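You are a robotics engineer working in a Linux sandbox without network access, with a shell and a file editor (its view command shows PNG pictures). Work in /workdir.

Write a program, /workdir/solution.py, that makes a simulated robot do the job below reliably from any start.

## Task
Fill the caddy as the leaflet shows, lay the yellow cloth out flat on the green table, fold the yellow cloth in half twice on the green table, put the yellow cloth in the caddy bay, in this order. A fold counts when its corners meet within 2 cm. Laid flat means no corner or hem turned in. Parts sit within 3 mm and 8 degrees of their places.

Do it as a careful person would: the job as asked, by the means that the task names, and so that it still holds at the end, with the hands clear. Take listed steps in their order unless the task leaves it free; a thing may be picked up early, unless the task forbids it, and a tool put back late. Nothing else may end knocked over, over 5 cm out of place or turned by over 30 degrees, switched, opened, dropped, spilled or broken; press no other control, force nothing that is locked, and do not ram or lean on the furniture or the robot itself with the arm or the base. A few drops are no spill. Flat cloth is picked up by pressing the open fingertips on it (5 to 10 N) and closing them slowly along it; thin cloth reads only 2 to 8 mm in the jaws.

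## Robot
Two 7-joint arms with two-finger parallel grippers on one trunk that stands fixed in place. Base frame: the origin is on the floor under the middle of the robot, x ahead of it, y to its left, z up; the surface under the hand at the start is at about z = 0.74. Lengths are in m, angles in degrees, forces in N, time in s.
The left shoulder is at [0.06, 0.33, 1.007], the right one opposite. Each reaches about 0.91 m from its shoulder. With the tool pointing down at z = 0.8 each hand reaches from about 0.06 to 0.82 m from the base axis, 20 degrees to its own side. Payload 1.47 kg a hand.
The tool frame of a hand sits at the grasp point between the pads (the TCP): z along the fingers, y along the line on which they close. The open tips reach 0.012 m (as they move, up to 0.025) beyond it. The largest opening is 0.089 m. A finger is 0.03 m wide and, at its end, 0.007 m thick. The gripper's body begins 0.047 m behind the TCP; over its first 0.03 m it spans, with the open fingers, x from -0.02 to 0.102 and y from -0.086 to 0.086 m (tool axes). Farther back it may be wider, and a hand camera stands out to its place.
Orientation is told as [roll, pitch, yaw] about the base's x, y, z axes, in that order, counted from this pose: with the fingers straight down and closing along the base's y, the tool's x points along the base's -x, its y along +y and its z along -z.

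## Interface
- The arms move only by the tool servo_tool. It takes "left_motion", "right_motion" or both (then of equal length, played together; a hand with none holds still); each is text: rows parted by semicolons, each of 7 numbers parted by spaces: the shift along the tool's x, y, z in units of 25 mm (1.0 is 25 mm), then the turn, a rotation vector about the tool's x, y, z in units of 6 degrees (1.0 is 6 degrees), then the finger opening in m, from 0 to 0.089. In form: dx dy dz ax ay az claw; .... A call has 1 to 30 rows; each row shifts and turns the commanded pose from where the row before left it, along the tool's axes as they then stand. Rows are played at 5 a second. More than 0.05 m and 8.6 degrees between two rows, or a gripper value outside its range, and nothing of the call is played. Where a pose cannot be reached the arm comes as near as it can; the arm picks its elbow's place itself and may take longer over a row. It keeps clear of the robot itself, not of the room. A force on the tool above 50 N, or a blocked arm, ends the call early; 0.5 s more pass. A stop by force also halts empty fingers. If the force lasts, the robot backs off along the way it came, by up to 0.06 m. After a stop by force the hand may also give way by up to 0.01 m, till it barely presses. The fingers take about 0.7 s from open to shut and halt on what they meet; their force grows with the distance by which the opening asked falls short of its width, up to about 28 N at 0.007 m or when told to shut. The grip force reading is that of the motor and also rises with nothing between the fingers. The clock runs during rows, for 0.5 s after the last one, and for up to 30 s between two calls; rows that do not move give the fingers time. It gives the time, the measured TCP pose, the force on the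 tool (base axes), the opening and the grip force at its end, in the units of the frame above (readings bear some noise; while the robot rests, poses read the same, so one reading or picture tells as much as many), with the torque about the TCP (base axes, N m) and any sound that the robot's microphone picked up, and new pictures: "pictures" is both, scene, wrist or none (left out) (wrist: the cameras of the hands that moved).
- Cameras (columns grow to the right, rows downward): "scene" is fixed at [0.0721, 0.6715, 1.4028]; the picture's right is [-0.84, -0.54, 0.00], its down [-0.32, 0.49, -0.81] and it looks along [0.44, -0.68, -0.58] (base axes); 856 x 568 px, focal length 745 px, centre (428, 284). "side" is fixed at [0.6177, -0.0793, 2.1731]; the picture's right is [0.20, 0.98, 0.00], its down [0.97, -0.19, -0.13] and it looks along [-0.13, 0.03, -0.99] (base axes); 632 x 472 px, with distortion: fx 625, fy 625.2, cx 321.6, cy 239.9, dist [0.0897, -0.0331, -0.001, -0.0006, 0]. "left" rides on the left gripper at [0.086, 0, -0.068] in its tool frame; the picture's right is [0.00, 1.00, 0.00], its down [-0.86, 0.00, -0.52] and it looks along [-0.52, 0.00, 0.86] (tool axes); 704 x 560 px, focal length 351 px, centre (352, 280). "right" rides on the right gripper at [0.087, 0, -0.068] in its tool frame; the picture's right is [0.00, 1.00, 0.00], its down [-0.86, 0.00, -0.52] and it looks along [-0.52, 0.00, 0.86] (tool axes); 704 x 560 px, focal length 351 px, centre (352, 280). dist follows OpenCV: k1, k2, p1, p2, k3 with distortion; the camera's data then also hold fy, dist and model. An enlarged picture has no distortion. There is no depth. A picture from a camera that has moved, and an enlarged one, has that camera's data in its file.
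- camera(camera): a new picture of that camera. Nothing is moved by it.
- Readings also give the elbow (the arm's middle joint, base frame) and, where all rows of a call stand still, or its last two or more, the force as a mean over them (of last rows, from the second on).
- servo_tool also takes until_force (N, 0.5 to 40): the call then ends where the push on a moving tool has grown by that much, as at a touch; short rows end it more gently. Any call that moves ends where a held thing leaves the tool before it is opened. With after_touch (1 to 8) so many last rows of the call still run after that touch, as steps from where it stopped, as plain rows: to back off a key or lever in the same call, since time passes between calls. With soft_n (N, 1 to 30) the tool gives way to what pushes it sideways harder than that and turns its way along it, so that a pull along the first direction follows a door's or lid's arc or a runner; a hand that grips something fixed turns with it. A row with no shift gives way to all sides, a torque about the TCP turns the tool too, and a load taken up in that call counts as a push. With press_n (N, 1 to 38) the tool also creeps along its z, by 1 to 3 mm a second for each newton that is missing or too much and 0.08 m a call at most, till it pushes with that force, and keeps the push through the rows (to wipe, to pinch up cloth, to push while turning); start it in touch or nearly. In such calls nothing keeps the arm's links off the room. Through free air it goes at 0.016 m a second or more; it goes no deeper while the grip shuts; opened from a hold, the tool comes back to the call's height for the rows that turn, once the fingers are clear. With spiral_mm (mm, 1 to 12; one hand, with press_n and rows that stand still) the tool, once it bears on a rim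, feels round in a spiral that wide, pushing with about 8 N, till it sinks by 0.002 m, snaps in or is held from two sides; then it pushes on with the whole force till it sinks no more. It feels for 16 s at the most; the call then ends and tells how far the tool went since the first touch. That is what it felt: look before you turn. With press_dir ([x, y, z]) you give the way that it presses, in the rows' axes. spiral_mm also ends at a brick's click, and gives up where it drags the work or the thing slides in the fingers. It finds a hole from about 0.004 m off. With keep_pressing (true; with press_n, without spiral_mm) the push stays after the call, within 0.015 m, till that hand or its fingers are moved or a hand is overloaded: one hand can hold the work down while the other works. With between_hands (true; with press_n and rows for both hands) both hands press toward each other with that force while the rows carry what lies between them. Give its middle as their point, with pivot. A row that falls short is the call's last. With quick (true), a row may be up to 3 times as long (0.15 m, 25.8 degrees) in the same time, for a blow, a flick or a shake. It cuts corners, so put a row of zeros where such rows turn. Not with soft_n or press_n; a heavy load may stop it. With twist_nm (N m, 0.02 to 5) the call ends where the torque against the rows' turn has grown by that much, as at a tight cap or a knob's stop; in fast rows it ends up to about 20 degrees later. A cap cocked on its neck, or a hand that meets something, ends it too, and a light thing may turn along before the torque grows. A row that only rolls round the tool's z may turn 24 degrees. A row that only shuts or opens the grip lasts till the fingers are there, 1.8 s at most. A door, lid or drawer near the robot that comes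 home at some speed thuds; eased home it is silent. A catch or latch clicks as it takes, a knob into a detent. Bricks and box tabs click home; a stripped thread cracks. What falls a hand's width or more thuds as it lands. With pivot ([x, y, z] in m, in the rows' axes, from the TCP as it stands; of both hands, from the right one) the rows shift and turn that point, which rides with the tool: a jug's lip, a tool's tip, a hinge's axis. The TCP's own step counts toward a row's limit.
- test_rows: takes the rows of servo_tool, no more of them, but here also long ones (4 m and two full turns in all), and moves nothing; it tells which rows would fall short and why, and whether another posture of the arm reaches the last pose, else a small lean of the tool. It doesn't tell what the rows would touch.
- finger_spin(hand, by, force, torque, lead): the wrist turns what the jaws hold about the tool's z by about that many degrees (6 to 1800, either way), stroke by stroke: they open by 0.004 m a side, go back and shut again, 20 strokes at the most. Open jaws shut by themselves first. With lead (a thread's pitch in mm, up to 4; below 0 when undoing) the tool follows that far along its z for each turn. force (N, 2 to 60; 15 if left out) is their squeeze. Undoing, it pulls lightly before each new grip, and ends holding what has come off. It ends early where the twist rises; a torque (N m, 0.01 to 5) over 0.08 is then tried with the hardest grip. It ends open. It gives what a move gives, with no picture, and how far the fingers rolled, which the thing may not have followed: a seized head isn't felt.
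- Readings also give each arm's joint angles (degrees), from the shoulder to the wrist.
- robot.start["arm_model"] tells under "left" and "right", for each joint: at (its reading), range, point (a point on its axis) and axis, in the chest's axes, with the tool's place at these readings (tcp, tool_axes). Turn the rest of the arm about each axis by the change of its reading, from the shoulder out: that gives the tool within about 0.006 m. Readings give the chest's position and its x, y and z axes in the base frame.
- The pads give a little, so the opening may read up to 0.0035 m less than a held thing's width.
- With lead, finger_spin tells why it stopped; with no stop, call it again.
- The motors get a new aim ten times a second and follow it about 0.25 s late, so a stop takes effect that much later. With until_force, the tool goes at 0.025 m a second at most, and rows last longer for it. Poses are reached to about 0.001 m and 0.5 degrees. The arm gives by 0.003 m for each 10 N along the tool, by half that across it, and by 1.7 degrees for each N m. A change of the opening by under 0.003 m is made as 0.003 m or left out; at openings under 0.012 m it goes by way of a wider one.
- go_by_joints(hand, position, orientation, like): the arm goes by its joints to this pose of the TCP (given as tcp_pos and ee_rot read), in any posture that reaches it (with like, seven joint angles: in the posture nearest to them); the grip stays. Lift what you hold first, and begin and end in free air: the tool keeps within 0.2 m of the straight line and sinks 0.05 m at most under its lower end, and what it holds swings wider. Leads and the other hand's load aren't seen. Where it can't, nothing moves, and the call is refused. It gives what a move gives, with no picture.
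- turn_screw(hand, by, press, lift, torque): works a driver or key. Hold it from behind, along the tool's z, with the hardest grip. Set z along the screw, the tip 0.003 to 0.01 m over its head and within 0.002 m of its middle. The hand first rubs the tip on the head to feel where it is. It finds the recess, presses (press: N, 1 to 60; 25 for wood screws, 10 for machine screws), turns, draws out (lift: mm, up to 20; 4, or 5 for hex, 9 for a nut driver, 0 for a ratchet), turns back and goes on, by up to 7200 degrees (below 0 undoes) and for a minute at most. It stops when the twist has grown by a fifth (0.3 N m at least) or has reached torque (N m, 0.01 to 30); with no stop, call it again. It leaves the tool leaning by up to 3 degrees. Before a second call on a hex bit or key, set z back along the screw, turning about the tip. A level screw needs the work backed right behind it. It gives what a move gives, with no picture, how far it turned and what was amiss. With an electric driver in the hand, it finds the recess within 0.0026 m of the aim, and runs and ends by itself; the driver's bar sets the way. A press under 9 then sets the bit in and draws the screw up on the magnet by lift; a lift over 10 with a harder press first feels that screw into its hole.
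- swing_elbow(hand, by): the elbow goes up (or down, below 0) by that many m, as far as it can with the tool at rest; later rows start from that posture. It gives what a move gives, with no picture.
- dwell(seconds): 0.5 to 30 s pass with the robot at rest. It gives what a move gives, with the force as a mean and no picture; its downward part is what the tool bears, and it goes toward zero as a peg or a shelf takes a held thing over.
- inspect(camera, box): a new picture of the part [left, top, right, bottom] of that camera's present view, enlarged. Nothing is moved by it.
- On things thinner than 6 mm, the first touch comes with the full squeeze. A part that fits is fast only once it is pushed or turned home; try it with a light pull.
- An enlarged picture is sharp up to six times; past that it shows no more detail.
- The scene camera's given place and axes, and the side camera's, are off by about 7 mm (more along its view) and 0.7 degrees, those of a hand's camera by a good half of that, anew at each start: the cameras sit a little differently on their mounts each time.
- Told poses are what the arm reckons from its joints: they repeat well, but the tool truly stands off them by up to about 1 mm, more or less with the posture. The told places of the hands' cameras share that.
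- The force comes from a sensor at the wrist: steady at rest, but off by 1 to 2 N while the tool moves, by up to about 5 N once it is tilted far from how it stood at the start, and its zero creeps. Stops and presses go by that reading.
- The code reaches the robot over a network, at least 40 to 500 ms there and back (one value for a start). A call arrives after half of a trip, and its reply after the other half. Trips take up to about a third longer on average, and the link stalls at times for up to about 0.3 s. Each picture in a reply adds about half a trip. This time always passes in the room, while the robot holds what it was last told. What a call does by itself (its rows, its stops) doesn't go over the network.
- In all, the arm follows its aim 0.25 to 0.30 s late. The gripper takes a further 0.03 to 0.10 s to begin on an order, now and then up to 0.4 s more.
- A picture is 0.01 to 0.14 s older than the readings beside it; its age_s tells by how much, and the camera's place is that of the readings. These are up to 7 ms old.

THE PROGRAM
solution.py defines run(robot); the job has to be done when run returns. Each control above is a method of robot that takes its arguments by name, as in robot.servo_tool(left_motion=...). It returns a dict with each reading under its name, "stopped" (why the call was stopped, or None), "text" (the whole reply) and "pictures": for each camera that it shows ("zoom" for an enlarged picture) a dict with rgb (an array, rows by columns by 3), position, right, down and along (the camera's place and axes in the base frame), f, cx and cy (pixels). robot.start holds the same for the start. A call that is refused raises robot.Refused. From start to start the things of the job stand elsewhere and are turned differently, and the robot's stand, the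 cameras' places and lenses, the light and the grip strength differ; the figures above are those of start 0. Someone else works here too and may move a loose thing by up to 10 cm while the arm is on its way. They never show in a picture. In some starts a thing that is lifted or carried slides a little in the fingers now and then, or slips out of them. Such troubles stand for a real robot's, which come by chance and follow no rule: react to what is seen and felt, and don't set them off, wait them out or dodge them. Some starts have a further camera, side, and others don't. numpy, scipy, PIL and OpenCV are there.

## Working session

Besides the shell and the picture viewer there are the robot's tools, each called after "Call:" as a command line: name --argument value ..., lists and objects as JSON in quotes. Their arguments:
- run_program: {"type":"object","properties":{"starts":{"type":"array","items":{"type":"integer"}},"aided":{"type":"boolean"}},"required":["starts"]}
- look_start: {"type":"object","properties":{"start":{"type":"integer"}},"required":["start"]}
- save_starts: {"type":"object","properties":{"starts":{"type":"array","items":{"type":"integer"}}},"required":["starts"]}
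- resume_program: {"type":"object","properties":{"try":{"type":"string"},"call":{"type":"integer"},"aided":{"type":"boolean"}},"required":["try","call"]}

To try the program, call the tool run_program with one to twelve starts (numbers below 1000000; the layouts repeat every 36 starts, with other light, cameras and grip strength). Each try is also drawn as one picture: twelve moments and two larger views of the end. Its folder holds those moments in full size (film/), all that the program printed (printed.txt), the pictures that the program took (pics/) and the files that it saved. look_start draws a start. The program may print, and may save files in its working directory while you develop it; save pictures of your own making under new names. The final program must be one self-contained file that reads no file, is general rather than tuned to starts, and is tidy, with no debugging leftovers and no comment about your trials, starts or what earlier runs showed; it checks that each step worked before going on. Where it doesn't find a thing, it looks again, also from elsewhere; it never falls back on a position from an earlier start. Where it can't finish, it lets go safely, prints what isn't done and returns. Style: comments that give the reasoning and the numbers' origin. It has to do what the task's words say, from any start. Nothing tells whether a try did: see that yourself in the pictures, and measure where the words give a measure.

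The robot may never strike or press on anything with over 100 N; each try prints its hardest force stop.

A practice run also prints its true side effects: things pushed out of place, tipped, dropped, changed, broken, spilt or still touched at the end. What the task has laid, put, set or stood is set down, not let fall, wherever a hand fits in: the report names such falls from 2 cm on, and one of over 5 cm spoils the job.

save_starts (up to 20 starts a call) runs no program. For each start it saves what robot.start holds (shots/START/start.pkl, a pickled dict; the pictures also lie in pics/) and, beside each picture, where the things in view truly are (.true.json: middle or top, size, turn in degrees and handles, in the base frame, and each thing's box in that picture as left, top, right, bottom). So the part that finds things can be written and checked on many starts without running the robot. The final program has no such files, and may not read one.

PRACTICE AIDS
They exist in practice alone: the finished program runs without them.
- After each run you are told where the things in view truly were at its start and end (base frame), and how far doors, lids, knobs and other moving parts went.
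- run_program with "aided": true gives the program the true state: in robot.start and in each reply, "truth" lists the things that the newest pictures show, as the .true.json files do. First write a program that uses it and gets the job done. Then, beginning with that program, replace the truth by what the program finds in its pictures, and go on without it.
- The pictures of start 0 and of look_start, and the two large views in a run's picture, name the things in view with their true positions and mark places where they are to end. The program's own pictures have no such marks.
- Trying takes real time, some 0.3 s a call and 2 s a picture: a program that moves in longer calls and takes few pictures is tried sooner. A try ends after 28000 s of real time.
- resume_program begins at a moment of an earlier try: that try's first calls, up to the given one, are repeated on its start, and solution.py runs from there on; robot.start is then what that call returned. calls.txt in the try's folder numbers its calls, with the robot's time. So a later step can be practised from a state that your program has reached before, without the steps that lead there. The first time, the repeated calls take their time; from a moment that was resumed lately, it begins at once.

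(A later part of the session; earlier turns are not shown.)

```bash
cd /workdir; cat src/10_core.py src/70_cloth.py
```

```text
"""Fills a shoe-care caddy as its leaflet shows, lays the yellow cloth out flat, folds it in
half twice and puts it in the caddy's bay.

1. Both hand cameras are set right on the caddy's holes, and the table is looked over.
2. The right hand takes each part, in the leaflet's order, and lowers it into its hole by feel.
3. The cloth is hung between the hands and drawn over the table's edge till it lies as a square.
4. It is lifted along its middle line for the first fold, and turned over by one end for the second.
5. It is taken by its open corner and drawn into the bay.

Each step is checked by sight or by touch and is made anew if it has failed.
Lengths are in m, angles in degrees and forces in N; places are in the base frame.
"""

from functools import cached_property
from itertools import product

import numpy as np
import cv2
from scipy.ndimage import gaussian_filter1d, map_coordinates
from scipy.optimize import least_squares, minimize
from scipy.spatial.transform import Rotation

# ---------------------------------------------------------------- the robot

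TABLE = 0.74                # table height, from the task's text
TIP = 0.025                 # nearly shut fingertips reach this far beyond the TCP
WIDE = 0.089                # largest opening
SHOULDER = {"left": np.array([0.06, 0.33, 1.007]), "right": np.array([0.06, -0.33, 1.007])}
# From the arm model: upper arm and forearm together are 0.649 m long; the TCP lies
# 0.247 m beyond the wrist along the tool and 0.076 m beside it.
ARM, WRIST_BACK, WRIST_SIDE = 0.649, 0.247, 0.076
DOWN = np.diag([-1.0, 1.0, -1.0])   # tool axes at roll, pitch and yaw 0


class Trouble(Exception):
    """A step did not go as planned; the caller looks again and decides anew."""


# The last three are how a fit fails on a picture that shows too little.
MISHAPS = (Trouble, ValueError, IndexError, cv2.error)


def unit(v):
    return np.asarray(v, float) / max(np.linalg.norm(v), 1e-9)


def heading(v):
    return np.degrees(np.arctan2(v[1], v[0]))


def towards(angle):
    return np.array([np.cos(np.radians(angle)), np.sin(np.radians(angle))])


def wrap(angle, period=360.0):
    return (angle + period / 2) % period - period / 2


def lean_matrix(lean):
    return cv2.Rodrigues(np.radians([lean[1], -lean[0], 0.0]))[0]


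class Pose:
    """A TCP pose: place, yaw, and lean (the level direction in which the fingers point
    away from straight down; its length is the angle). The yaw is not wrapped, so that
    a move between two poses turns the way that the last joint has room for."""

    def __init__(self, xy, z, yaw, lean=(0.0, 0.0)):
        self.p = np.array([xy[0], xy[1], z], float)
        self.yaw = float(yaw)
        self.lean = np.array(lean, float)
        c, s = towards(yaw)
        self.axes = lean_matrix(self.lean) @ np.array([[c, -s, 0], [s, c, 0], [0, 0, 1]]) @ DOWN

    def world(self, points):
        return self.p + np.asarray(points) @ self.axes.T

    def at(self, z):
        return Pose(self.p, z, self.yaw, self.lean)

    def shifted(self, d):
        return Pose(self.p + d, self.p[2] + d[2], self.yaw, self.lean)

    def mix(self, other, t):
        p = self.p + t * (other.p - self.p)
        return Pose(p, p[2], self.yaw + t * (other.yaw - self.yaw), self.lean + t * (other.lean - self.lean))

    def row_to(self, other, opening):
        """The servo's row, in its units of 25 mm and 6 degrees."""
        spin = Rotation.from_matrix(self.axes.T @ other.axes).as_rotvec(degrees=True)
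        return [*(self.axes.T @ (other.p - self.p) / 0.025), *(spin / 6), opening]


def azimuth(hand, p):
    return heading(np.asarray(p[:2]) - SHOULDER[hand][:2])


def mid_yaw(hand, p):
    """The yaw at which the last joint is in the middle of its range."""
    return azimuth(hand, p) + (180.0 if hand == "left" else -180.0)


def yaw_choices(hand, p, yaw, period=180.0):
    """The yaws, whole periods apart, that the last joint (175 degrees each way) allows."""
    all_turns = yaw + period * np.arange(-round(720 / period), round(720 / period) + 1)
    return [y for y in all_turns if abs(y - mid_yaw(hand, p)) <= 172]


def stretch_of(hand, pose):
    """Distance from shoulder to wrist at this pose."""
    z = pose.axes[:, 2]
    d = pose.p - WRIST_BACK * z - SHOULDER[hand]
    along = d @ z
    return np.hypot(along, np.linalg.norm(d - along * z) - WRIST_SIDE)


def reaching(hand, xy, z, yaw, spare=0.02):
    """The pose at this place with the least outward lean that brings it into reach."""
    out = towards(azimuth(hand, xy))
    for angle in range(0, 76, 3):
        pose = Pose(xy, z, yaw, angle * out)
        if stretch_of(hand, pose) <= ARM - spare:
            break
    return pose


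class Arm:
    """The arm's kinematics, from the model that the robot gives at the start."""

    def __init__(self, hand, start):
        model, chest = start["arm_model"][hand], np.array(start["chest position"])
        self.hand, self.at, self.range = hand, np.array(model["at"]), np.array(model["range"])
        self.axis, self.point = [unit(a) for a in model["axis"]], np.array(model["point"]) + chest
        self.tcp, self.tool = np.array(model["tcp"]) + chest, np.array(model["tool_axes"]).T

    def forward(self, joints):
        """The TCP, the tool's axes, and a point on each joint's axis and its direction."""
        turn, shift, points, axes = np.eye(3), np.zeros(3), [], []
        for axis, point, angle in zip(self.axis, self.point, np.radians(joints - self.at)):
            points.append(turn @ point + shift)
            axes.append(turn @ axis)
            turn = turn @ cv2.Rodrigues(axis * angle)[0]
            shift = points[-1] - turn @ point
        return turn @ self.tcp + shift, turn @ self.tool, np.array(points), np.array(axes)

    def solve(self, pose):
        """The joint angles for a pose with the elbow straight up (third joint at 0), which
        keeps it from the wall and the wrist from its ends; None if there are none."""
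        if stretch_of(self.hand, pose) > ARM:
            return None
        sign = 1 if self.hand == "left" else -1
        joints = np.array([-sign * azimuth(self.hand, pose.p), 10, 0, 95, 0, 70, sign * (pose.yaw - mid_yaw(self.hand, pose.p))])
        free = np.arange(7) != 2
        for _ in range(25):
            tcp, tool, points, axes = self.forward(joints)
            miss = np.concatenate([pose.p - tcp, 0.3 * cv2.Rodrigues(pose.axes @ tool.T)[0].ravel()])
            if np.linalg.norm(miss) < 0.0005:
                # The elbow is straight at 23 degrees; near that the tool can't be steered.
                inside = np.all(joints > self.range[:, 0] + 5) and np.all(joints < self.range[:, 1] - 5) and joints[3] > 40
                return joints if inside and abs(joints[4]) < 100 else None
            slopes = np.vstack([np.cross(axes, tcp - points).T, 0.3 * axes.T])[:, free]
            step = np.degrees(np.linalg.solve(slopes.T @ slopes + 1e-5 * np.eye(6), slopes.T @ miss))
            joints[free] += step * min(1, 25 / np.abs(step).max())
        return None


class Rig:
    """Moves in the base frame, on top of the robot's rows."""

    def __init__(self, robot):
        self.robot = robot
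        self.now = dict(robot.start)
        self.arms = {h: Arm(h, robot.start) for h in SHOULDER}
        self.asked = {h: 0.0 if self.width(h) < 0.012 else self.width(h) for h in SHOULDER}
        self.aim = {h: None for h in SHOULDER}              # the commanded poses, where known
        self.mount = {h: np.zeros(6) for h in SHOULDER}     # corrections of the hand cameras

    def note(self, reply):
        self.now.update(reply)
        return reply

    @staticmethod
    def check(stopped):
        if stopped:
            raise Trouble(stopped)

    def width(self, hand):
        return self.now[hand + "_grip_width"]

    def force(self, hand): return np.array(self.now[hand + "_contact_force"], float) #D
    def tell(self, news):
        print("%4.0f s: %s" % (self.now["clock"], news))

    def joints(self, hand):
        return np.array(self.now[hand + "_joint angles"], float)

    def pose(self, hand):
        p, joints = self.now[hand + "_tcp_pos"], self.joints(hand)
        axes = Rotation.from_euler("xyz", self.now[hand + "_ee_rot"], degrees=True).as_matrix() @ DOWN
        lean = unit(axes[:2, 2]) * np.degrees(np.arccos(np.clip(-axes[2, 2], -1, 1)))
        yaw = heading(lean_matrix(lean).T @ axes @ DOWN[:, 0])
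        near = mid_yaw(hand, p) + (joints[6] if hand == "left" else -joints[6])
        return Pose(p, p[2], near + wrap(yaw - near), lean)

    def commanded(self, hand):
        """Rows count from the commanded pose. The arm rests up to 1 mm and 0.5 degrees off
        it, so the reading stands in for it only where it is not known."""
        aim = self.aim[hand]
        return aim if aim is not None and self.is_at(hand, aim, 0.002, 1.0) else self.pose(hand)

    def is_at(self, hand, pose, within=0.003, degrees=2.5):
        now = self.pose(hand)
        return (np.linalg.norm(now.p - pose.p) < within
                and np.hypot(now.yaw - pose.yaw, np.linalg.norm(now.lean - pose.lean)) < degrees)

    def swing(self, hand, pose, joints):
        """Goes to a pose by the joints, each turning evenly to these angles. The robot refuses
        a swing that strays far from the straight line; such a one is made in three parts."""
        def attempt(position, axes, like):
            angles = Rotation.from_matrix(axes @ DOWN).as_euler("xyz", degrees=True)
            try:
                self.note(self.robot.go_by_joints(hand=hand, position=position.tolist(), orientation=angles.tolist(), like=like.tolist()))
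            except self.robot.Refused:
                return "the move was refused"
            return self.now["stopped"]

        first, self.aim[hand] = self.joints(hand), pose
        stopped = attempt(pose.p, pose.axes, joints)
        if stopped == "the move was refused":
            for between in (first + (joints - first) / 3, joints - (joints - first) / 3):
                self.check(attempt(*self.arms[hand].forward(between)[:2], between))
            stopped = attempt(pose.p, pose.axes, joints)
        return stopped

    def play(self, rows, **options):
        """Plays rows of any number; tells why they were stopped, or None."""
        if "press_n" in options:
            self.aim.update({hand: None for hand in rows})
        for i in range(0, len(next(iter(rows.values()))), 30):
            texts = {h + "_motion": ";".join(" ".join("%.5f" % v for v in row) for row in r[i:i + 30])
                     for h, r in rows.items()}
            try:
                stopped = self.note(self.robot.servo_tool(**texts, **options))["stopped"]
            except self.robot.Refused:
                stopped = "the move was refused"
            if stopped:
                self.aim.update({hand: None for hand in rows})
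                return stopped
        return None

    def go(self, ways, grip=None, speed=0.22, settle=0, **options):
        """Moves one or both hands, in step, through their lists of poses."""
        ways = {h: [self.commanded(h)] + (w if isinstance(w, list) else [w]) for h, w in ways.items()}
        for hand in ways if grip is not None else ():
            self.asked[hand] = grip
        rows = {h: [] for h in ways}
        turn = 16.0 if options.get("quick") else 8.0        # degrees a row; 8.6 are allowed
        for k in range(len(next(iter(ways.values()))) - 1):
            count = max(max(np.linalg.norm(w[k + 1].p - w[k].p) / (speed / 5),
                            np.hypot(w[k + 1].yaw - w[k].yaw, np.linalg.norm(w[k + 1].lean - w[k].lean)) / turn)
                        for w in ways.values())
            count = max(1, int(np.ceil(count)))
            for hand, w in ways.items():
                steps = [w[k].mix(w[k + 1], i / count) for i in range(count + 1)]
                rows[hand] += [a.row_to(b, self.asked[hand]) for a, b in zip(steps, steps[1:])]
        for hand in ways:
            self.aim[hand] = ways[hand][-1]
            rows[hand] += [[0] * 6 + [self.asked[hand]]] * settle
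        return self.play(rows, **options)

    def glide(self, hand, stations):
        """Moves a hand and its fingers together, slowly, through these poses with their openings.
        The arm follows a row later than the fingers do, so its part comes a row earlier."""
        rows = []
        for (a, before), (b, after) in zip([(self.commanded(hand), self.asked[hand])] + stations, stations):
            count = int(np.ceil(max(np.linalg.norm(b.p - a.p) / 0.007, abs(after - before) / 0.008, 1)))
            rows += [a.mix(b, i / count).row_to(a.mix(b, (i + 1) / count), before + (after - before) * i / count) for i in range(count)]
        self.aim[hand], self.asked[hand] = stations[-1]
        return self.play({hand: rows + [[0] * 6 + [self.asked[hand]]]})

    def fingers(self, hands, openings, **options):
        """Sets the openings one after the other, with the tools at rest."""
        for hand in hands:
            self.asked[hand] = openings[-1]
        return self.play({h: [[0] * 6 + [w] for w in openings] for h in hands}, **options)

    def look(self, hand):
        picture = self.note(self.robot.camera(camera=hand))["pictures"][hand]
        return View(picture, self.mount[hand], self.width(hand))


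class View:
    """A picture with its pinhole camera, corrected by a shift and a turn in its own axes."""

    def __init__(self, picture, mount=np.zeros(6), opening=WIDE):
        self.rgb, self.opening = picture["rgb"], opening
        self.told_origin = np.array(picture["position"], float)
        told = np.column_stack([picture["right"], picture["down"], picture["along"]])
        self.told_axes = Rotation.from_matrix(told).as_matrix()
        self.lens = np.array([[picture["f"], 0, picture["cx"] - 0.5],
                              [0, picture.get("fy", picture["f"]), picture["cy"] - 0.5], [0, 0, 1]])
        if picture.get("dist") is not None:
            self.rgb = cv2.undistort(self.rgb, self.lens, np.array(picture["dist"], float))
        self.correct(mount)

    @cached_property
    def image(self):
        return balanced(self.rgb)

    @cached_property
    def masks(self):
        return colour_masks(self.image)

    def correct(self, mount):
        self.origin = self.told_origin + self.told_axes @ mount[:3]
        self.axes = self.told_axes @ Rotation.from_rotvec(mount[3:]).as_matrix()

    def pixel(self, points):
        q = (np.asarray(points, float) - self.origin) @ self.axes @ self.lens.T
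        return q[..., :2] / np.maximum(q[..., 2:], 1e-6)

    def pixel_size(self, point):
        return max((point - self.origin) @ self.axes[:, 2], 0.02) / self.lens[0, 0]

    def point(self, pixels, z):
        """Where the rays through these pixels meet the level z."""
        pixels = np.asarray(pixels, float)
        rays = np.concatenate([pixels, np.ones_like(pixels[..., :1])], -1) @ np.linalg.inv(self.lens).T @ self.axes.T
        return self.origin + rays * (z - self.origin[2]) / rays[..., 2:]

    def from_above(self, image, corner, size, z, step=0.001):
        """The image laid out on the level z: rows run along x and columns along y from the corner."""
        level = np.column_stack([[0, step, 0], [step, 0, 0], np.array([*corner, z]) - self.origin])
        shape = (int(size[1] / step), int(size[0] / step))
        return cv2.warpPerspective(image, self.lens @ self.axes.T @ level, shape,
                                   flags=cv2.INTER_LINEAR | cv2.WARP_INVERSE_MAP)


# ---------------------------------------------------------------- seeing the cloth

SIDE = 0.295        # the flat cloth is a square of this side


def cross(a, b):
    return a[..., 0] * b[..., 1] - a[..., 1] * b[..., 0]


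def left_of(direction):
    return np.array([-direction[1], direction[0]])


def line_through(points):
    """The middle of the points, their direction from first to last, and how far they stray."""
    middle = points.mean(0)
    direction = np.linalg.svd(points - middle, full_matrices=False)[2][0]
    direction = direction * np.sign(direction @ (points[-1] - points[0]))
    return middle, direction, np.abs(cross(direction, points - middle)).max()


def meeting(a, b):
    return a[0] + a[1] * cross(b[0] - a[0], b[1]) / (cross(a[1], b[1]) or 1e-9)


class Vertex:
    """A bend of the outline. A true corner that lies flat is sharp and square and has straight
    legs; 'clean' tells from 0 to 1 how much this one looks so."""

    def __init__(self, outline, index):
        self.index, self.xy = index, outline.points[index]
        before, after = (line_through(outline.stretch(index + a, index + b)) for a, b in ((-45, -7), (7, 45)))
        self.angle = 180 - wrap(heading(after[1]) - heading(before[1]))
        self.inward = unit(left_of(before[1]) + left_of(after[1]))
        self.legs = [(-before[1], left_of(before[1])), (after[1], left_of(after[1]))]   # along each, and inward from it
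        tip = meeting(before, after)
        blunt = np.linalg.norm(outline.points - tip, axis=1).min()
        self.clean = np.exp(-((self.angle - 90) / 16) ** 2 - (blunt / 0.007) ** 2 - (max(before[2], after[2]) / 0.003) ** 2)
        if self.clean > 0.4:
            self.xy = tip


class Outline:
    """The cloth as seen from above: points 1 mm apart that run round it anticlockwise."""

    def __init__(self, view, bench, z=TABLE + 0.002):
        corner = np.array([bench.front - 0.1, bench.caddy.xy[1] - 0.3])
        plan = view.from_above(cv2.GaussianBlur(view.masks["cloth"].astype(np.float32), (0, 0), 0.8), corner, (0.8, 1.1), z)
        mask = cv2.morphologyEx((plan > 0.5).astype(np.uint8), cv2.MORPH_OPEN, np.ones((3, 3)))
        contour = max(cv2.findContours(mask, cv2.RETR_EXTERNAL, cv2.CHAIN_APPROX_NONE)[0], key=cv2.contourArea, default=None)
        self.area = 0 if contour is None else cv2.contourArea(contour) * 1e-6
        # Even in a tight crumple it covers 0.015 square metres.
        if self.area < 0.003:
            raise Trouble("the cloth was not seen")
        points = gaussian_filter1d(corner + 0.001 * contour[:, 0, ::-1], 1.0, axis=0, mode="wrap")
        points = points[::int(np.sign(cross(points, np.roll(points, -1, 0)).sum()))]
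        way = np.concatenate([[0], np.cumsum(np.linalg.norm(np.diff(points, axis=0), axis=1))])
        self.points = np.column_stack([np.interp(np.arange(0, way[-1], 0.001), way, p) for p in points.T])
        self.middle = (self.points.min(0) + self.points.max(0)) / 2
        # The open fingers hide the picture's lower corners, and the gripper's body its foot.
        column, row = view.pixel(lifted(self.points, z)).T
        aside = np.abs(column - 352)
        self.whole = bool(np.all((aside < 348) & (row > 4) & (row < np.where(aside > 115, 335, 480))))
        ring = np.float32(self.points)[:, None]
        bends = sorted(np.linalg.norm(self.points - p, axis=1).argmin() for p in cv2.approxPolyDP(ring, 0.005, True)[:, 0])
        self.vertices = [v for v in (Vertex(self, i) for i in bends) if v.angle < 155]
        self.view, self.z = view, z

    def stretch(self, first, last):
        """The points from one index on to another."""
        return self.points[(first + np.arange((last - first) % len(self.points) + 1)) % len(self.points)]

    def depth(self, xy):
        """How far inside the outline a place lies."""
        return cv2.pointPolygonTest(np.float32(self.points)[:, None], (float(xy[0]), float(xy[1])), True)

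    def quad(self):
        """The corners at which its four sides would meet, and how far the outline strays from those sides."""
        box = cv2.boxPoints(cv2.minAreaRect(np.float32(self.points)))
        ends = sorted(np.linalg.norm(self.points - p, axis=1).argmin() for p in box)
        sides = [self.stretch(a, b) for a, b in zip(ends, np.roll(ends, -1))]
        if min(map(len, sides)) < 40:
            return box, np.inf
        lines = [line_through(side[15:-15]) for side in sides]
        corners = np.array([meeting(lines[i - 1], lines[i]) for i in range(4)])
        blunt = [np.linalg.norm(self.points - corner, axis=1).min() for corner in corners]
        return corners, max(blunt + [line[2] for line in lines])

    def is_flat(self):
        """A corner or hem that is turned in takes at least 15 mm, as the cloth bends no tighter."""
        corners, stray = self.quad()
        sides = np.linalg.norm(corners - np.roll(corners, 1, 0), axis=1)
        return self.whole and stray < 0.011 and sides.min() > SIDE - 0.015 and self.area > 0.95 * SIDE ** 2

    def agrees_with(self, view, near):
        """Whether another picture shows the rim near this place where it was, within 8 mm."""
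        inward = np.roll(self.points, -4, 0) - np.roll(self.points, 4, 0)
        inward = left_of(inward.T).T
        close = np.linalg.norm(self.points - near, axis=1) < 0.1
        seen = [view.pixel(lifted(self.points + side * inward, self.z))[close] for side in (1, -1)]
        free = np.maximum(seen[0][:, 1], seen[1][:, 1]) < 310
        inside, outside = (sample(view.masks["cloth"], pixels[free]) for pixels in seen)
        known = np.isfinite(inside + outside)
        return known.sum() < 15 or np.mean((inside - outside)[known]) > 0.4


def look_at_cloth(bench, near=None, distance=0.48, z=TABLE + 0.002, hand="left"):
    """The cloth's outline, from high enough above it that all of it shows."""
    outline = None
    home = np.array([bench.front + 0.18, bench.caddy.xy[1] + 0.35])
    target = home if near is None else near
    for distance, elsewhere in ((distance, (0, 0)), (0.52, (0.2, 0)), (0.56, (0, 0.25)), (0.56, (0, -0.3)), (0.5, (0, 0))):
        try:
            outline = Outline(bench.look_at(hand, lifted(target, TABLE), distance, mid_yaw(hand, SHOULDER[hand] + (1, 0, 0)), (352, 185)), bench, z)
            if outline.whole:
                break
            target = outline.middle
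        except Trouble:
            target = home + elsewhere
    if outline is None:
        raise Trouble("the cloth was not found")
    return outline
```

```bash
cd /workdir; cat src/50_bench.py src/60_fill.py
```

```text
# ---------------------------------------------------------------- what stands where, and ways round it

CAMERA = np.array([0.086, 0.0, -0.068])     # a hand camera's place in the tool frame


def tip_reach(opening):
    """The fingers swing on links: the tips lie 0.012 m beyond the TCP when wide open."""
    return TIP - 0.013 * (max(opening - 0.012, 0) / 0.077) ** 2


def hand_points(opening):
    """Points on the hand's outside, in the tool frame, measured in enlarged pictures of it."""
    fingers = [(x, side * (opening / 2 + out), tip_reach(opening) - back) for side in (-1, 1) for x in (-0.015, 0, 0.015)
               for out, back in ((0, 0), (0.007, 0), (0.014, 0.008), (0.014, 0.025), (0.017, 0.044), (0.033, 0.054), (0.047, 0.068))]
    body = [(x, y, z) for x, z in ((-0.02, -0.045), (0.03, -0.045), (-0.033, -0.1), (0.036, -0.1))
            for y in np.linspace(-0.052, 0.052, 7)]
    fittings = [(x, y, z) for y in (-0.02, 0, 0.02) for x, z in
                ((-0.058, -0.08), (-0.04, -0.08), (0.055, -0.085), (0.072, -0.06), (0.09, -0.047), (0.11, -0.06), (0.11, -0.09))]
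    return np.vstack([fingers, body, fittings] + [lifted(rim((0.06,), 8)[0], z) for z in (-0.17, -0.26)])


class Bench:
    """What has been seen on the table, and the moves that keep clear of it."""

    def __init__(self, rig):
        self.rig = rig
        self.caddy = self.leaflet = self.front = self.right_end = None
        self.spots = {}         # parts that stand on the table
        self.trust = {}         # how well each was seen there
        self.mirages = []       # places at which a close look did not show the part after all
        self.stowed = set()     # parts that sit in the caddy

    def seat(self, name):
        return Spot(self.caddy.hole(name), self.caddy.angle, self.caddy.top - PARTS[name].depth)

    def gaps(self, points, without=None):
        """How far each point is from the things that stand on the table and from the wall
        (a little less than that near their edges)."""
        def solid(spot, half, top):
            d = np.abs(turned(points[:, :2] - spot.xy, -spot.angle))
            return np.maximum(np.hypot(*d.T) - half[0] if len(half) == 1 else (d - half).max(1), points[:, 2] - top)

        spots = {**self.spots, **{name: self.seat(name) for name in self.stowed}}
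        gaps = [solid(s, PARTS[n].half, s.z + PARTS[n].height) for n, s in spots.items() if n != without]
        # The caddy's top is known to a millimetre, so the fingertips may come nearer to it.
        gaps.append(np.maximum(solid(self.caddy, CADDY_HALF, self.caddy.top - 0.008), self.caddy.in_bay(points)))
        if self.leaflet:
            back, side = turned(points[:, :2] - self.leaflet.xy, -self.leaflet.angle).T
            up = points[:, 2] - TABLE
            gaps.append(np.max([up * SHEET_UP[0] - back * SHEET_UP[2], np.abs(side) - SHEET_HALF, -back,
                                up - SHEET_LENGTH * SHEET_UP[2], back - SHEET_DEPTH], 0) - 0.005)
        if self.right_end:
            gaps.append(points[:, 1] - (self.right_end - 0.085))    # the wall stands 0.09 m past the table's end
        return np.min(gaps, 0)

    def clearance(self, points, without=None):
        """The least gap of a hand's points, also from the arms' own feet (0.075 m in radius) and
        from the plate that these stand on, which is level with the table."""
        feet = min(np.hypot(*(points[:, :2] - shoulder[:2]).T).min() for shoulder in SHOULDER.values()) - 0.075
        plate = (np.abs(points) - (0.17, 0.49, TABLE)).max(1).min()
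        return min(self.gaps(points, without).min(), feet, plate)

    def arm_clearance(self, hand, joints):
        """The housings stand up to 0.11 m round the elbow, 0.09 m round the forearm and 0.06 m round the wrist."""
        elbow, wrist = self.rig.arms[hand].forward(joints)[2][3:5]
        return (self.gaps(np.array([elbow, (elbow + wrist) / 2, wrist])) - (0.11, 0.09, 0.06)).min()

    def posture(self, hand, pose):
        """Joint angles for this pose at which the arm's links are free, or None."""
        joints = self.rig.arms[hand].solve(pose)
        return joints if joints is not None and self.arm_clearance(hand, joints) > 0.005 else None

    def way(self, hand, goal, points, without=None):
        """Poses with their joint angles: up, across at the lowest level that clears everything
        (if need be by way of the free space near the shoulder), to above the goal."""
        arm, start = self.rig.arms[hand], self.rig.commanded(hand)
        # A way that starts nearer to something than the margin need only not get nearer still.
        best = (min(0.004, self.clearance(start.world(points[points[:, 2] < -0.04]), without) - 0.001), None)

        def raised(pose, level):
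            """The pose with its lowest point up at the level, or as near to it as the arm reaches."""
            for lift in np.arange(max(0, level - pose.world(points)[:, 2].min()), -0.01, -0.01):
                higher = pose.at(pose.p[2] + max(lift, 0))
                joints = self.posture(hand, higher)
                if joints is not None:
                    return higher, joints
            return pose, self.rig.joints(hand) if pose is start else None

        def room(a, b):
            along = a + np.linspace(0, 1, 3 + int(np.abs(b - a).max() / 4))[1:, None] * (b - a)
            swept = np.vstack([tcp + points @ tool.T for tcp, tool, _, _ in map(arm.forward, along)])
            return min(self.clearance(swept, without), swept[:, 2].min() - TABLE, self.arm_clearance(hand, (a + b) / 2) + 0.01)

        # A part whose place is not sure might stand anywhere.
        lowest = max([0.05] + [PARTS[n].height + 0.02 for n in set(PARTS) - self.stowed if self.trust.get(n, 0) < SURE])
        middle = start.mix(goal, 0.5)
        hub = SHOULDER[hand][:2] + 0.42 * towards(azimuth(hand, middle.p))
        for stops in ([], [Pose(hub, TABLE, middle.yaw)], [Pose(hub, TABLE, p.yaw, p.lean) for p in (start, goal)]):
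            for level in np.arange(TABLE + lowest, TABLE + 0.3, 0.02):
                corners = [raised(pose, level) for pose in (start, *stops, goal)]
                if all(joints is not None for _, joints in corners):
                    gap = min(room(a[1], b[1]) for a, b in zip(corners, corners[1:]))
                    if gap >= 0.015:
                        return corners
                    best = max(best, (gap, corners), key=lambda b: b[0])
        return best[1]

    def travel(self, hand, goal, opening=None, load=None, without=None):
        """Takes the hand, with the points of its load, to the goal."""
        rig = self.rig
        # The fingers narrow on the way up, and widen only on the way down.
        narrower = opening is not None and opening < rig.width(hand) - 0.003
        points = hand_points(opening if narrower else rig.width(hand))
        corners = self.way(hand, goal, points if load is None else np.vstack([points, load]), without)
        if corners is None:
            raise Trouble("there is no free way")
        if narrower or corners[0][0].p[2] > rig.commanded(hand).p[2] + 0.002:
            rig.check(rig.go({hand: corners[0][0]}, grip=opening if narrower else None))
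        for pose, joints in corners[1:]:
            rig.check(rig.swing(hand, pose, joints))
        if corners[-1][0].p[2] > goal.p[2] + 0.001 or (opening is not None and opening != rig.asked[hand]):
            rig.check(rig.go({hand: goal}, grip=opening, settle=1))
        if not rig.is_at(hand, goal, 0.006):
            raise Trouble("the hand fell short")

    def viewpoint(self, hand, target, distance, yaw, pixel):
        """The least leaning pose, near this yaw, that shows the target at about this pixel
        (the fingers hide the rows past 330), or None."""
        cos, sin = towards(31.2)        # the camera looks in by this angle; its focal length is 351 px
        aside, down = (pixel[0] - 352) / 351, (pixel[1] - 280) / 351
        spot = CAMERA + distance * unit([-sin - down * cos, aside, cos - down * sin])
        for turn in (0, 25, -25, 50, -50, 90, -90):
            for angle in range(0, 51, 5):
                pose = Pose((0, 0), 0, yaw + turn, angle * towards(azimuth(hand, target)))
                pose = pose.shifted(target - pose.world(spot))
                if (stretch_of(hand, pose) < ARM - 0.02 and self.clearance(pose.world(hand_points(WIDE))) > 0.02
                        and self.posture(hand, pose) is not None):
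                    return pose
        return None

    def look_at(self, hand, target, distance, yaw, pixel=(352, 170), opening=WIDE):
        pose = self.viewpoint(hand, np.asarray(target, float), distance, yaw, pixel)
        if pose is None:
            raise Trouble("there is no place to look from")
        self.travel(hand, pose, opening)
        return self.rig.look(hand)


# ---------------------------------------------------------------- getting to know the table

def empty_holes(bench):
    return [name for name in HOLES if name not in bench.stowed]


def block_middle(bench):
    return lifted(bench.caddy.world(((NEAR_ROW + FAR_ROW) / 2 - 0.01, 0)), CADDY_TOP)


def search_caddy(bench):
    """Finds the caddy roughly: in what the cameras show now, else from above with the right hand."""
    rig = bench.rig
    for y in (None, -0.15, -0.4, 0.05):
        if y is not None:
            rig.go({"right": [rig.pose("right").at(1.08), Pose((0.36, y), 1.1, azimuth("right", (0.36, y)) - 60)]})
        views = [View(rig.robot.camera(camera="scene")["pictures"]["scene"]), rig.look("left"), rig.look("right")]
        # True matches score 0.6 to 0.97 and false ones up to 0.65.
        score, caddy = max((find_caddy(view) for view in views), key=lambda match: match[0])
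        if score > 0.72:
            bench.caddy = caddy
            return views
    raise Trouble("the caddy was not found")


def spot_caddy(bench, view):
    """The caddy as one picture shows it, near its known place or elsewhere, and the fit's support."""
    guesses = [bench.caddy, find_caddy(view)[1]] + ([find_caddy(view, False)[1]] if bench.stowed else [])
    fits = [fit_caddy([view], guess, empty_holes(bench), (0.009, 0.006, 0.003, 0.0015)) for guess in guesses]
    return max(fits, key=lambda fit: fit[2])[::2]


def calibrate(bench, hand):
    """The hand cameras sit some millimetres off, and the holes leave one millimetre of play.
    Views of the caddy from two places far apart and from other sides and heights tell the
    camera's error and the caddy's place apart."""
    rig = bench.rig
    side = np.sign(rig.pose(hand).yaw - mid_yaw(hand, rig.pose(hand).p)) or 1
    for _ in range(3):
        middle, views = mid_yaw(hand, block_middle(bench)), []
        for turn, distance, column in ((130, 0.32, 200), (130, 0.32, 500), (40, 0.2, 352), (-50, 0.26, 352)):
            try:
                views.append(bench.look_at(hand, block_middle(bench), distance, middle + side * turn, (column, 180)))
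            except Trouble:
                continue
        if len(views) >= 3:
            apparent = [spot_caddy(bench, view)[0] for view in views]
            caddy, mount, support = fit_caddy(views, apparent[-1], HOLES, (0.003, 0.004, 0.0015), mount=rig.mount[hand], apparent=apparent)
            log('CAL',hand,caddy.xy,caddy.angle,caddy.top,mount,support) #D
            # A good view brings about 135 agreeing points.
            if support > 100 * len(views):
                bench.caddy, rig.mount[hand] = caddy, mount
                return views
        side = -side
    raise Trouble("the caddy's edges were not seen well")


def note_parts(bench, view):
    """Takes the places of the parts that this picture shows better than they are known, or
    surely; gives how well it shows each."""
    def allowed(xy):
        leaflet = turned(xy - bench.leaflet.xy, -bench.leaflet.angle) if bench.leaflet else (-1, 0)
        return (np.any(np.abs(bench.caddy.local(xy)) > CADDY_HALF) and bench.front < xy[0] < bench.front + 0.68
                and bench.right_end < xy[1] < bench.caddy.xy[1] + 0.3 and (leaflet[0] < 0 or abs(leaflet[1]) > SHEET_HALF)
                and not any(n == name and np.linalg.norm(xy - place) < 0.02 for n, place in bench.mirages))

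    shares = {}
    for name in set(PARTS) - bench.stowed:
        known = bench.spots.get(name)
        found = sightings(view, name, allowed) + ([refit(view, name, known)] if known else [])
        shares[name], spot = max(found, key=lambda f: f[0], default=(0, None))
        if shares[name] > LIKELY:
            # What is printed on the leaflet or lies on the floor shifts from one view to the next.
            trust = shares[name] + 0.2 * bool(known and np.linalg.norm(spot.xy - known.xy) < 0.006)
            if trust > min(bench.trust.get(name, 0), SURE):
                if known and np.linalg.norm(spot.xy-known.xy)>0.008: log('   MOVED',name,spot.xy-known.xy,err(name,spot),trust) #D
                bench.spots[name], bench.trust[name] = spot, trust
    return shares


def survey_parts(bench, names):
    """Looks over the table right of the caddy, from one place after another, till these parts are seen."""
    middle = (bench.right_end + bench.caddy.xy[1] - CADDY_HALF[1]) / 2
    for ahead, aside, distance in ((0.3, 0, 0.38), (0.14, 0, 0.34), (0.42, -0.05, 0.3), (0.3, 0.12, 0.3), (0.15, -0.1, 0.3),
                                   (0.25, 0.3, 0.36), (0.15, 0.5, 0.36)):
        if all(bench.trust.get(name, 0) > (SURE if aside < 0.2 else LIKELY) for name in names):
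            break
        target = (bench.front + ahead, middle + aside, TABLE)
        yaw = np.clip(bench.rig.pose("right").yaw, *(mid_yaw("right", target) + np.array([-150, 150])))
        try:
            note_parts(bench, bench.look_at("right", target, distance, yaw))
        except Trouble:
            continue


def park(bench, hand, farther=0.0):
    """Takes a hand out of the other's way, to its own side of the caddy."""
    side = 1 if hand == "left" else -1
    xy = (0.42, side * (max(0.3, side * bench.caddy.xy[1] + (0.42 if hand == "left" else 0.36)) + farther))
    pose = Pose(xy, 1.06, mid_yaw(hand, xy) - side * 90)
    if not bench.rig.is_at(hand, pose, 0.01):
        bench.travel(hand, pose)


def get_bearings(bench):
    """Finds the caddy, the leaflet and the table's edges, and sets both hand cameras right."""
    rig = bench.rig
    views = search_caddy(bench)[1:]
    bench.leaflet = find_leaflet(views, bench.caddy)
    park(bench, "left")
    views = calibrate(bench, "right")
    bench.leaflet = find_leaflet(views, bench.caddy) or bench.leaflet
    for ahead in (-0.1, 0.0, -0.16):
        view = bench.look_at("right", lifted(bench.caddy.world((ahead, -0.3)), TABLE), 0.36, rig.pose("right").yaw)
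        edges = table_edges(view, bench.caddy)
        if edges:
            bench.front, bench.right_end = edges
            log('EDGES',np.array(edges)-bench.caddy.xy,bench.leaflet and (bench.leaflet.xy,bench.leaflet.angle)) #D
            note_parts(bench, view)
            break
    else:
        raise Trouble("the table's edges were not seen")
    # The left camera needs the empty holes too. The caddy's place stays as the right hand saw it.
    park(bench, "right")
    caddy = bench.caddy
    calibrate(bench, "left")
    if np.linalg.norm(bench.caddy.xy - caddy.xy) < 0.003:
        bench.caddy = caddy
    park(bench, "left")


def track_caddy(bench, view):
    """Follows small shifts of the caddy, as when a part rubs on a rim; False if this picture
    does not show it near its place."""
    caddy, _, support = fit_caddy([view], bench.caddy, empty_holes(bench), (0.005, 0.002), doubt=0.002)
    log('   CADDY',1000*(caddy.xy-SPY.truth['wooden caddy']['centre'][:2]),'held',1000*(bench.caddy.xy-SPY.truth['wooden caddy']['centre'][:2]),'%.1f %.1f'%(caddy.angle,SPY.truth['wooden caddy']['yaw']+90),support) #D
    if support > 5:
        bench.caddy = caddy
    return support > 5


def find_caddy_again(bench, hand):
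    """Looks at the caddy from high above, for it may have been moved."""
    for turn in (0, 70, -70):
        target = lifted(bench.caddy.xy, CADDY_TOP)
        view = bench.look_at(hand, target, 0.36, np.clip(bench.rig.pose(hand).yaw + turn, *(mid_yaw(hand, target) + np.array([-150, 150]))))
        caddy, support = spot_caddy(bench, view)
        log('AGAIN',support,caddy.xy-SPY.truth['wooden caddy']['centre'][:2]) #D
        if support > 8:
            bench.caddy = caddy
            return
    raise Trouble("the caddy was not found again")


# ---------------------------------------------------------------- filling the caddy

class Grasp:
    """How a part is held: across which of its widths, the bite, the slant of the tool about the
    line of the jaws (it lengthens the reach and keeps the pads upright), and the yaws at which
    it is taken and put in."""

    def __init__(self, part, across, bite, slant):
        self.part, self.across, self.bite, self.slant = part, across, bite, slant
        self.width = part.widths[across]
        self.opening = self.width + 0.012
        self.take_yaw = self.put_yaw = None

    def pose(self, spot, yaw):
        pose = Pose((0, 0), 0, yaw, -self.slant * towards(yaw))
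        # The part's axis passes 12 mm behind the tips; the pad's lowest corner makes the bite.
        cos, sin = towards(abs(self.slant))
        height = spot.z + self.part.height - self.bite + 0.012 * cos + 0.015 * sin
        return pose.shifted(lifted(spot.xy, height) - pose.world((0, 0, tip_reach(self.width) - 0.012)))

    def holds(self, rig):
        return rig.asked["right"] == 0 and abs(rig.width("right") - self.width) < 0.005

    def load(self):
        """Points on the part's lower half, in the tool frame."""
        spot = Spot((0, 0), 90 * (1 - self.across))
        pose = self.pose(spot, 0)
        return (spot.world(np.vstack([lifted(rim(self.part.half, 12)[0], z) for z in (0, self.part.height / 2)])) - pose.p) @ pose.axes


def plan_grasp(bench, name, shunned):
    """The grasp with the most room, both on the table and in the caddy, or None."""
    part, best = PARTS[name], (-np.inf, None)

    def best_yaw(grasp, spot, near, avoid, enough, lift):
        scored, points = [], hand_points(grasp.opening)
        for yaw in yaw_choices("right", spot.xy, spot.angle + 90 * (1 - grasp.across), 180 if part.box else 10):
            pose = grasp.pose(spot, yaw)
            if stretch_of("right", pose.shifted((0, 0, lift))) < ARM - 0.01:
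                gap = min(bench.clearance(pose.world(points), name), enough)
                limit = max(0, abs(yaw - mid_yaw("right", spot.xy)) - 150)
                failed = sum(abs(yaw - y) < 25 for y in avoid)
                # In metres of room: 100 degrees of turning cost 1 mm, as do 5 near the joint's end.
                scored.append((gap - 1e-5 * abs(yaw - near) - 2e-4 * limit - 0.01 * (gap < 0.002) - 0.004 * failed, yaw, pose))
        for score, yaw, pose in sorted(scored, key=lambda s: -s[0]):
            low, high = (bench.posture("right", p) for p in (pose, pose.shifted((0, 0, lift))))
            # The wrist must not pass through its straight position on the way down.
            if low is not None and high is not None and low[5] * high[5] > 60:
                return score, yaw
        return -np.inf, None

    for slant, across, (rank, bite) in product((0, 10, -10, 20, -20, 30, -30, 40, -40), range(len(part.widths)), enumerate(part.bites)):
        cost = 1e-4 * abs(slant) + 0.001 * across + 0.002 * rank
        if 0.015 - cost > best[0]:
            grasp = Grasp(part, across, bite, slant)
            taking, grasp.take_yaw = best_yaw(grasp, bench.spots[name], bench.rig.pose("right").yaw, shunned, 0.01, 0.09)
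            if grasp.take_yaw is not None:
                putting, grasp.put_yaw = best_yaw(grasp, bench.seat(name), grasp.take_yaw, shunned, 0.005, 0.06)
                if taking + putting - cost > best[0]:
                    best = (taking + putting - cost, grasp)
    return best[1]


def locate_part(bench, name, shunned):
    """Finds a part and looks at it from straight above, where an error in height does not turn
    into one in place."""
    for _ in range(5):
        if name not in bench.spots:
            survey_parts(bench, [name])
        if name not in bench.spots:
            bench.mirages.clear()
            raise Trouble("it was not found")
        thought, grasp = bench.spots[name], plan_grasp(bench, name, shunned)
        yaw = grasp.take_yaw if grasp else mid_yaw("right", thought.xy)
        view = bench.look_at("right", lifted(thought.xy, TABLE + PARTS[name].height), 0.17, yaw, (352, 110), grasp.opening if grasp else WIDE)
        bench.trust[name] = 0
        share = note_parts(bench, view)[name]
        if share > LIKELY and np.linalg.norm(bench.spots[name].xy - thought.xy) > 0.015:
            continue
        if share > SURE:
            return
        bench.trust[name] = 0
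        bench.mirages.append((name, bench.spots.pop(name).xy))
    raise Trouble("it was not seen well")


def grip_part(bench, name, grasp):
    rig, spot = bench.rig, bench.spots[name]
    pose = grasp.pose(spot, grasp.take_yaw)
    bench.travel("right", pose.shifted((0, 0, grasp.bite + 0.02)), grasp.opening)
    # A last look from just above it, since things may be moved while the arm is on its way.
    share, seen = refit(rig.look("right"), name, spot)
    log('   hover',name,'%.2f'%share,err(name,seen)) #D
    if share < LIKELY or np.linalg.norm(seen.xy - spot.xy) > 0.004:
        raise Trouble("it is not where it was")
    if rig.go({"right": pose}, speed=0.025, until_force=4) or not rig.is_at("right", pose):
        raise Trouble("the fingers did not get down beside it")
    rig.fingers(["right"], [0.0])
    if not grasp.holds(rig):
        raise Trouble("the grip has the wrong width")
    # The first centimetres are taken gently, as they show whether the grip bears it. A part that
    # hangs too low after them would strike the caddy; feeling for the table tells that.
    rig.check(rig.go({"right": pose.shifted((0, 0, 0.03))}, speed=0.05))
    if rig.go({"right": pose.shifted((0, 0, 0.007))}, speed=0.025, until_force=3) or not grasp.holds(rig):
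        raise Trouble("it slid in the fingers")


def insert_part(bench, name, grasp):
    """Carries the held part to its hole and lowers it in; False if the caddy is no longer there."""
    def above_rim():
        return rig.pose("right").p[2] - seated.p[2] - depth

    rig, depth, angle = bench.rig, grasp.part.depth, bench.caddy.angle
    bench.travel("right", grasp.pose(bench.seat(name), grasp.put_yaw).shifted((0, 0, depth + 0.025)), load=grasp.load(), without=name)
    view = rig.look("right")
    log('   INHAND',name,inhand(name,grasp,bench),rig.width('right')) #D
    if not track_caddy(bench, view):
        return False
    if not grasp.holds(rig):
        raise Trouble("it slipped out of the fingers")
    seated = grasp.pose(bench.seat(name), grasp.put_yaw + bench.caddy.angle - angle)
    rig.go({"right": [seated.shifted((0, 0, depth + 0.015)), seated.shifted((0, 0, -0.002))]}, speed=0.025, until_force=4)
    log('   PUT',name,'short',rig.pose("right").p[2] - seated.p[2]) #D
    # On the rim a rounded foot sinks in by up to 3 mm; a part that has slid a little in the
    # fingers stops the hand up to 7 mm early.
    if abs(above_rim()) < 0.008:
        down = rig.pose("right").axes.T @ (0, 0, -1)
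        rig.play({"right": [[0] * 7] * 3}, press_n=6, spiral_mm=4, press_dir=[float(v) for v in down])
        rig.look('right'); log('   SPIRAL',name,rig.pose('right').p-seated.p,inhand(name,grasp,bench)) #D
    if above_rim() > -0.008:
        rig.go({"right": rig.pose("right").shifted((0, 0, 0.03))}, speed=0.05)
        raise Trouble("it did not go into its hole")
    return True


def let_go(bench, grasp):
    rig = bench.rig
    rig.fingers(["right"], [grasp.width + 0.008] * 2)
    rig.go({"right": rig.commanded("right").shifted((0, 0, grasp.bite + 0.03))}, speed=0.12)


def set_back(bench, name, grasp):
    """Stands a held part where it was taken from or, failing that, on what is below it."""
    rig = bench.rig
    try:
        bench.travel("right", grasp.pose(bench.spots[name], grasp.take_yaw).shifted((0, 0, 0.04)), load=grasp.load(), without=name)
    except Trouble:
        pass
    rig.go({"right": rig.pose("right").at(grasp.pose(bench.spots[name], 0).p[2] - 0.002)}, speed=0.025, until_force=3)


def stow_part(bench, name):
    """Brings one part into its hole, in up to five attempts; gives what went wrong last, or None."""
    rig, shunned, problem = bench.rig, [], "the caddy kept moving"
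    for _ in range(5):
        grasp = None
        try:
            locate_part(bench, name, shunned)
            grasp = plan_grasp(bench, name, shunned)
            if grasp is None:
                raise Trouble("it is out of reach")
            log('PLAN',name,grasp.across,grasp.bite,grasp.slant,grasp.take_yaw,grasp.put_yaw) #D
            grip_part(bench, name, grasp)
            if not insert_part(bench, name, grasp):
                set_back(bench, name, grasp)
                let_go(bench, grasp)
                grasp = None
                find_caddy_again(bench, "right")
                continue
            let_go(bench, grasp)
            bench.stowed.add(name)
            del bench.spots[name]
            # Of a part that sits in its hole, 0.45 of the outline or more agrees with the picture.
            share = refit(rig.look("right"), name, bench.seat(name))[0]
            log('DONE',name,'%.2f'%share,err(name,bench.seat(name)),SPY.truth[TN[name]]['foot_top_z'],SPY.truth[TN[name]]['tilt']) #D
            return None if share > 0.3 else "it does not show in its hole"
        except MISHAPS as trouble:
            problem = str(trouble)
            rig.tell("%s: %s" % (name, problem))
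            log('TROUBLE',name,str(trouble),SPY.truth.get(TN[name])) #D
            if grasp:
                shunned.append(grasp.take_yaw)
                if grasp.holds(rig):
                    set_back(bench, name, grasp)
                let_go(bench, grasp)
    return problem


def fill_caddy(bench):
    """Puts the parts in as the leaflet shows; gives what is amiss at the end."""
    survey_parts(bench, PARTS)
    log('SURVEY',{n:round(float(t),2) for n,t in bench.trust.items()}) #D
    problems = {name: stow_part(bench, name) for step in STEPS for name in step}
    # A part that was hidden or hemmed in may be free now that the others are gone.
    problems.update({name: stow_part(bench, name) for name in problems if name not in bench.stowed})
    return ["the %s is not in the caddy: %s" % item for item in problems.items() if item[1]]
```

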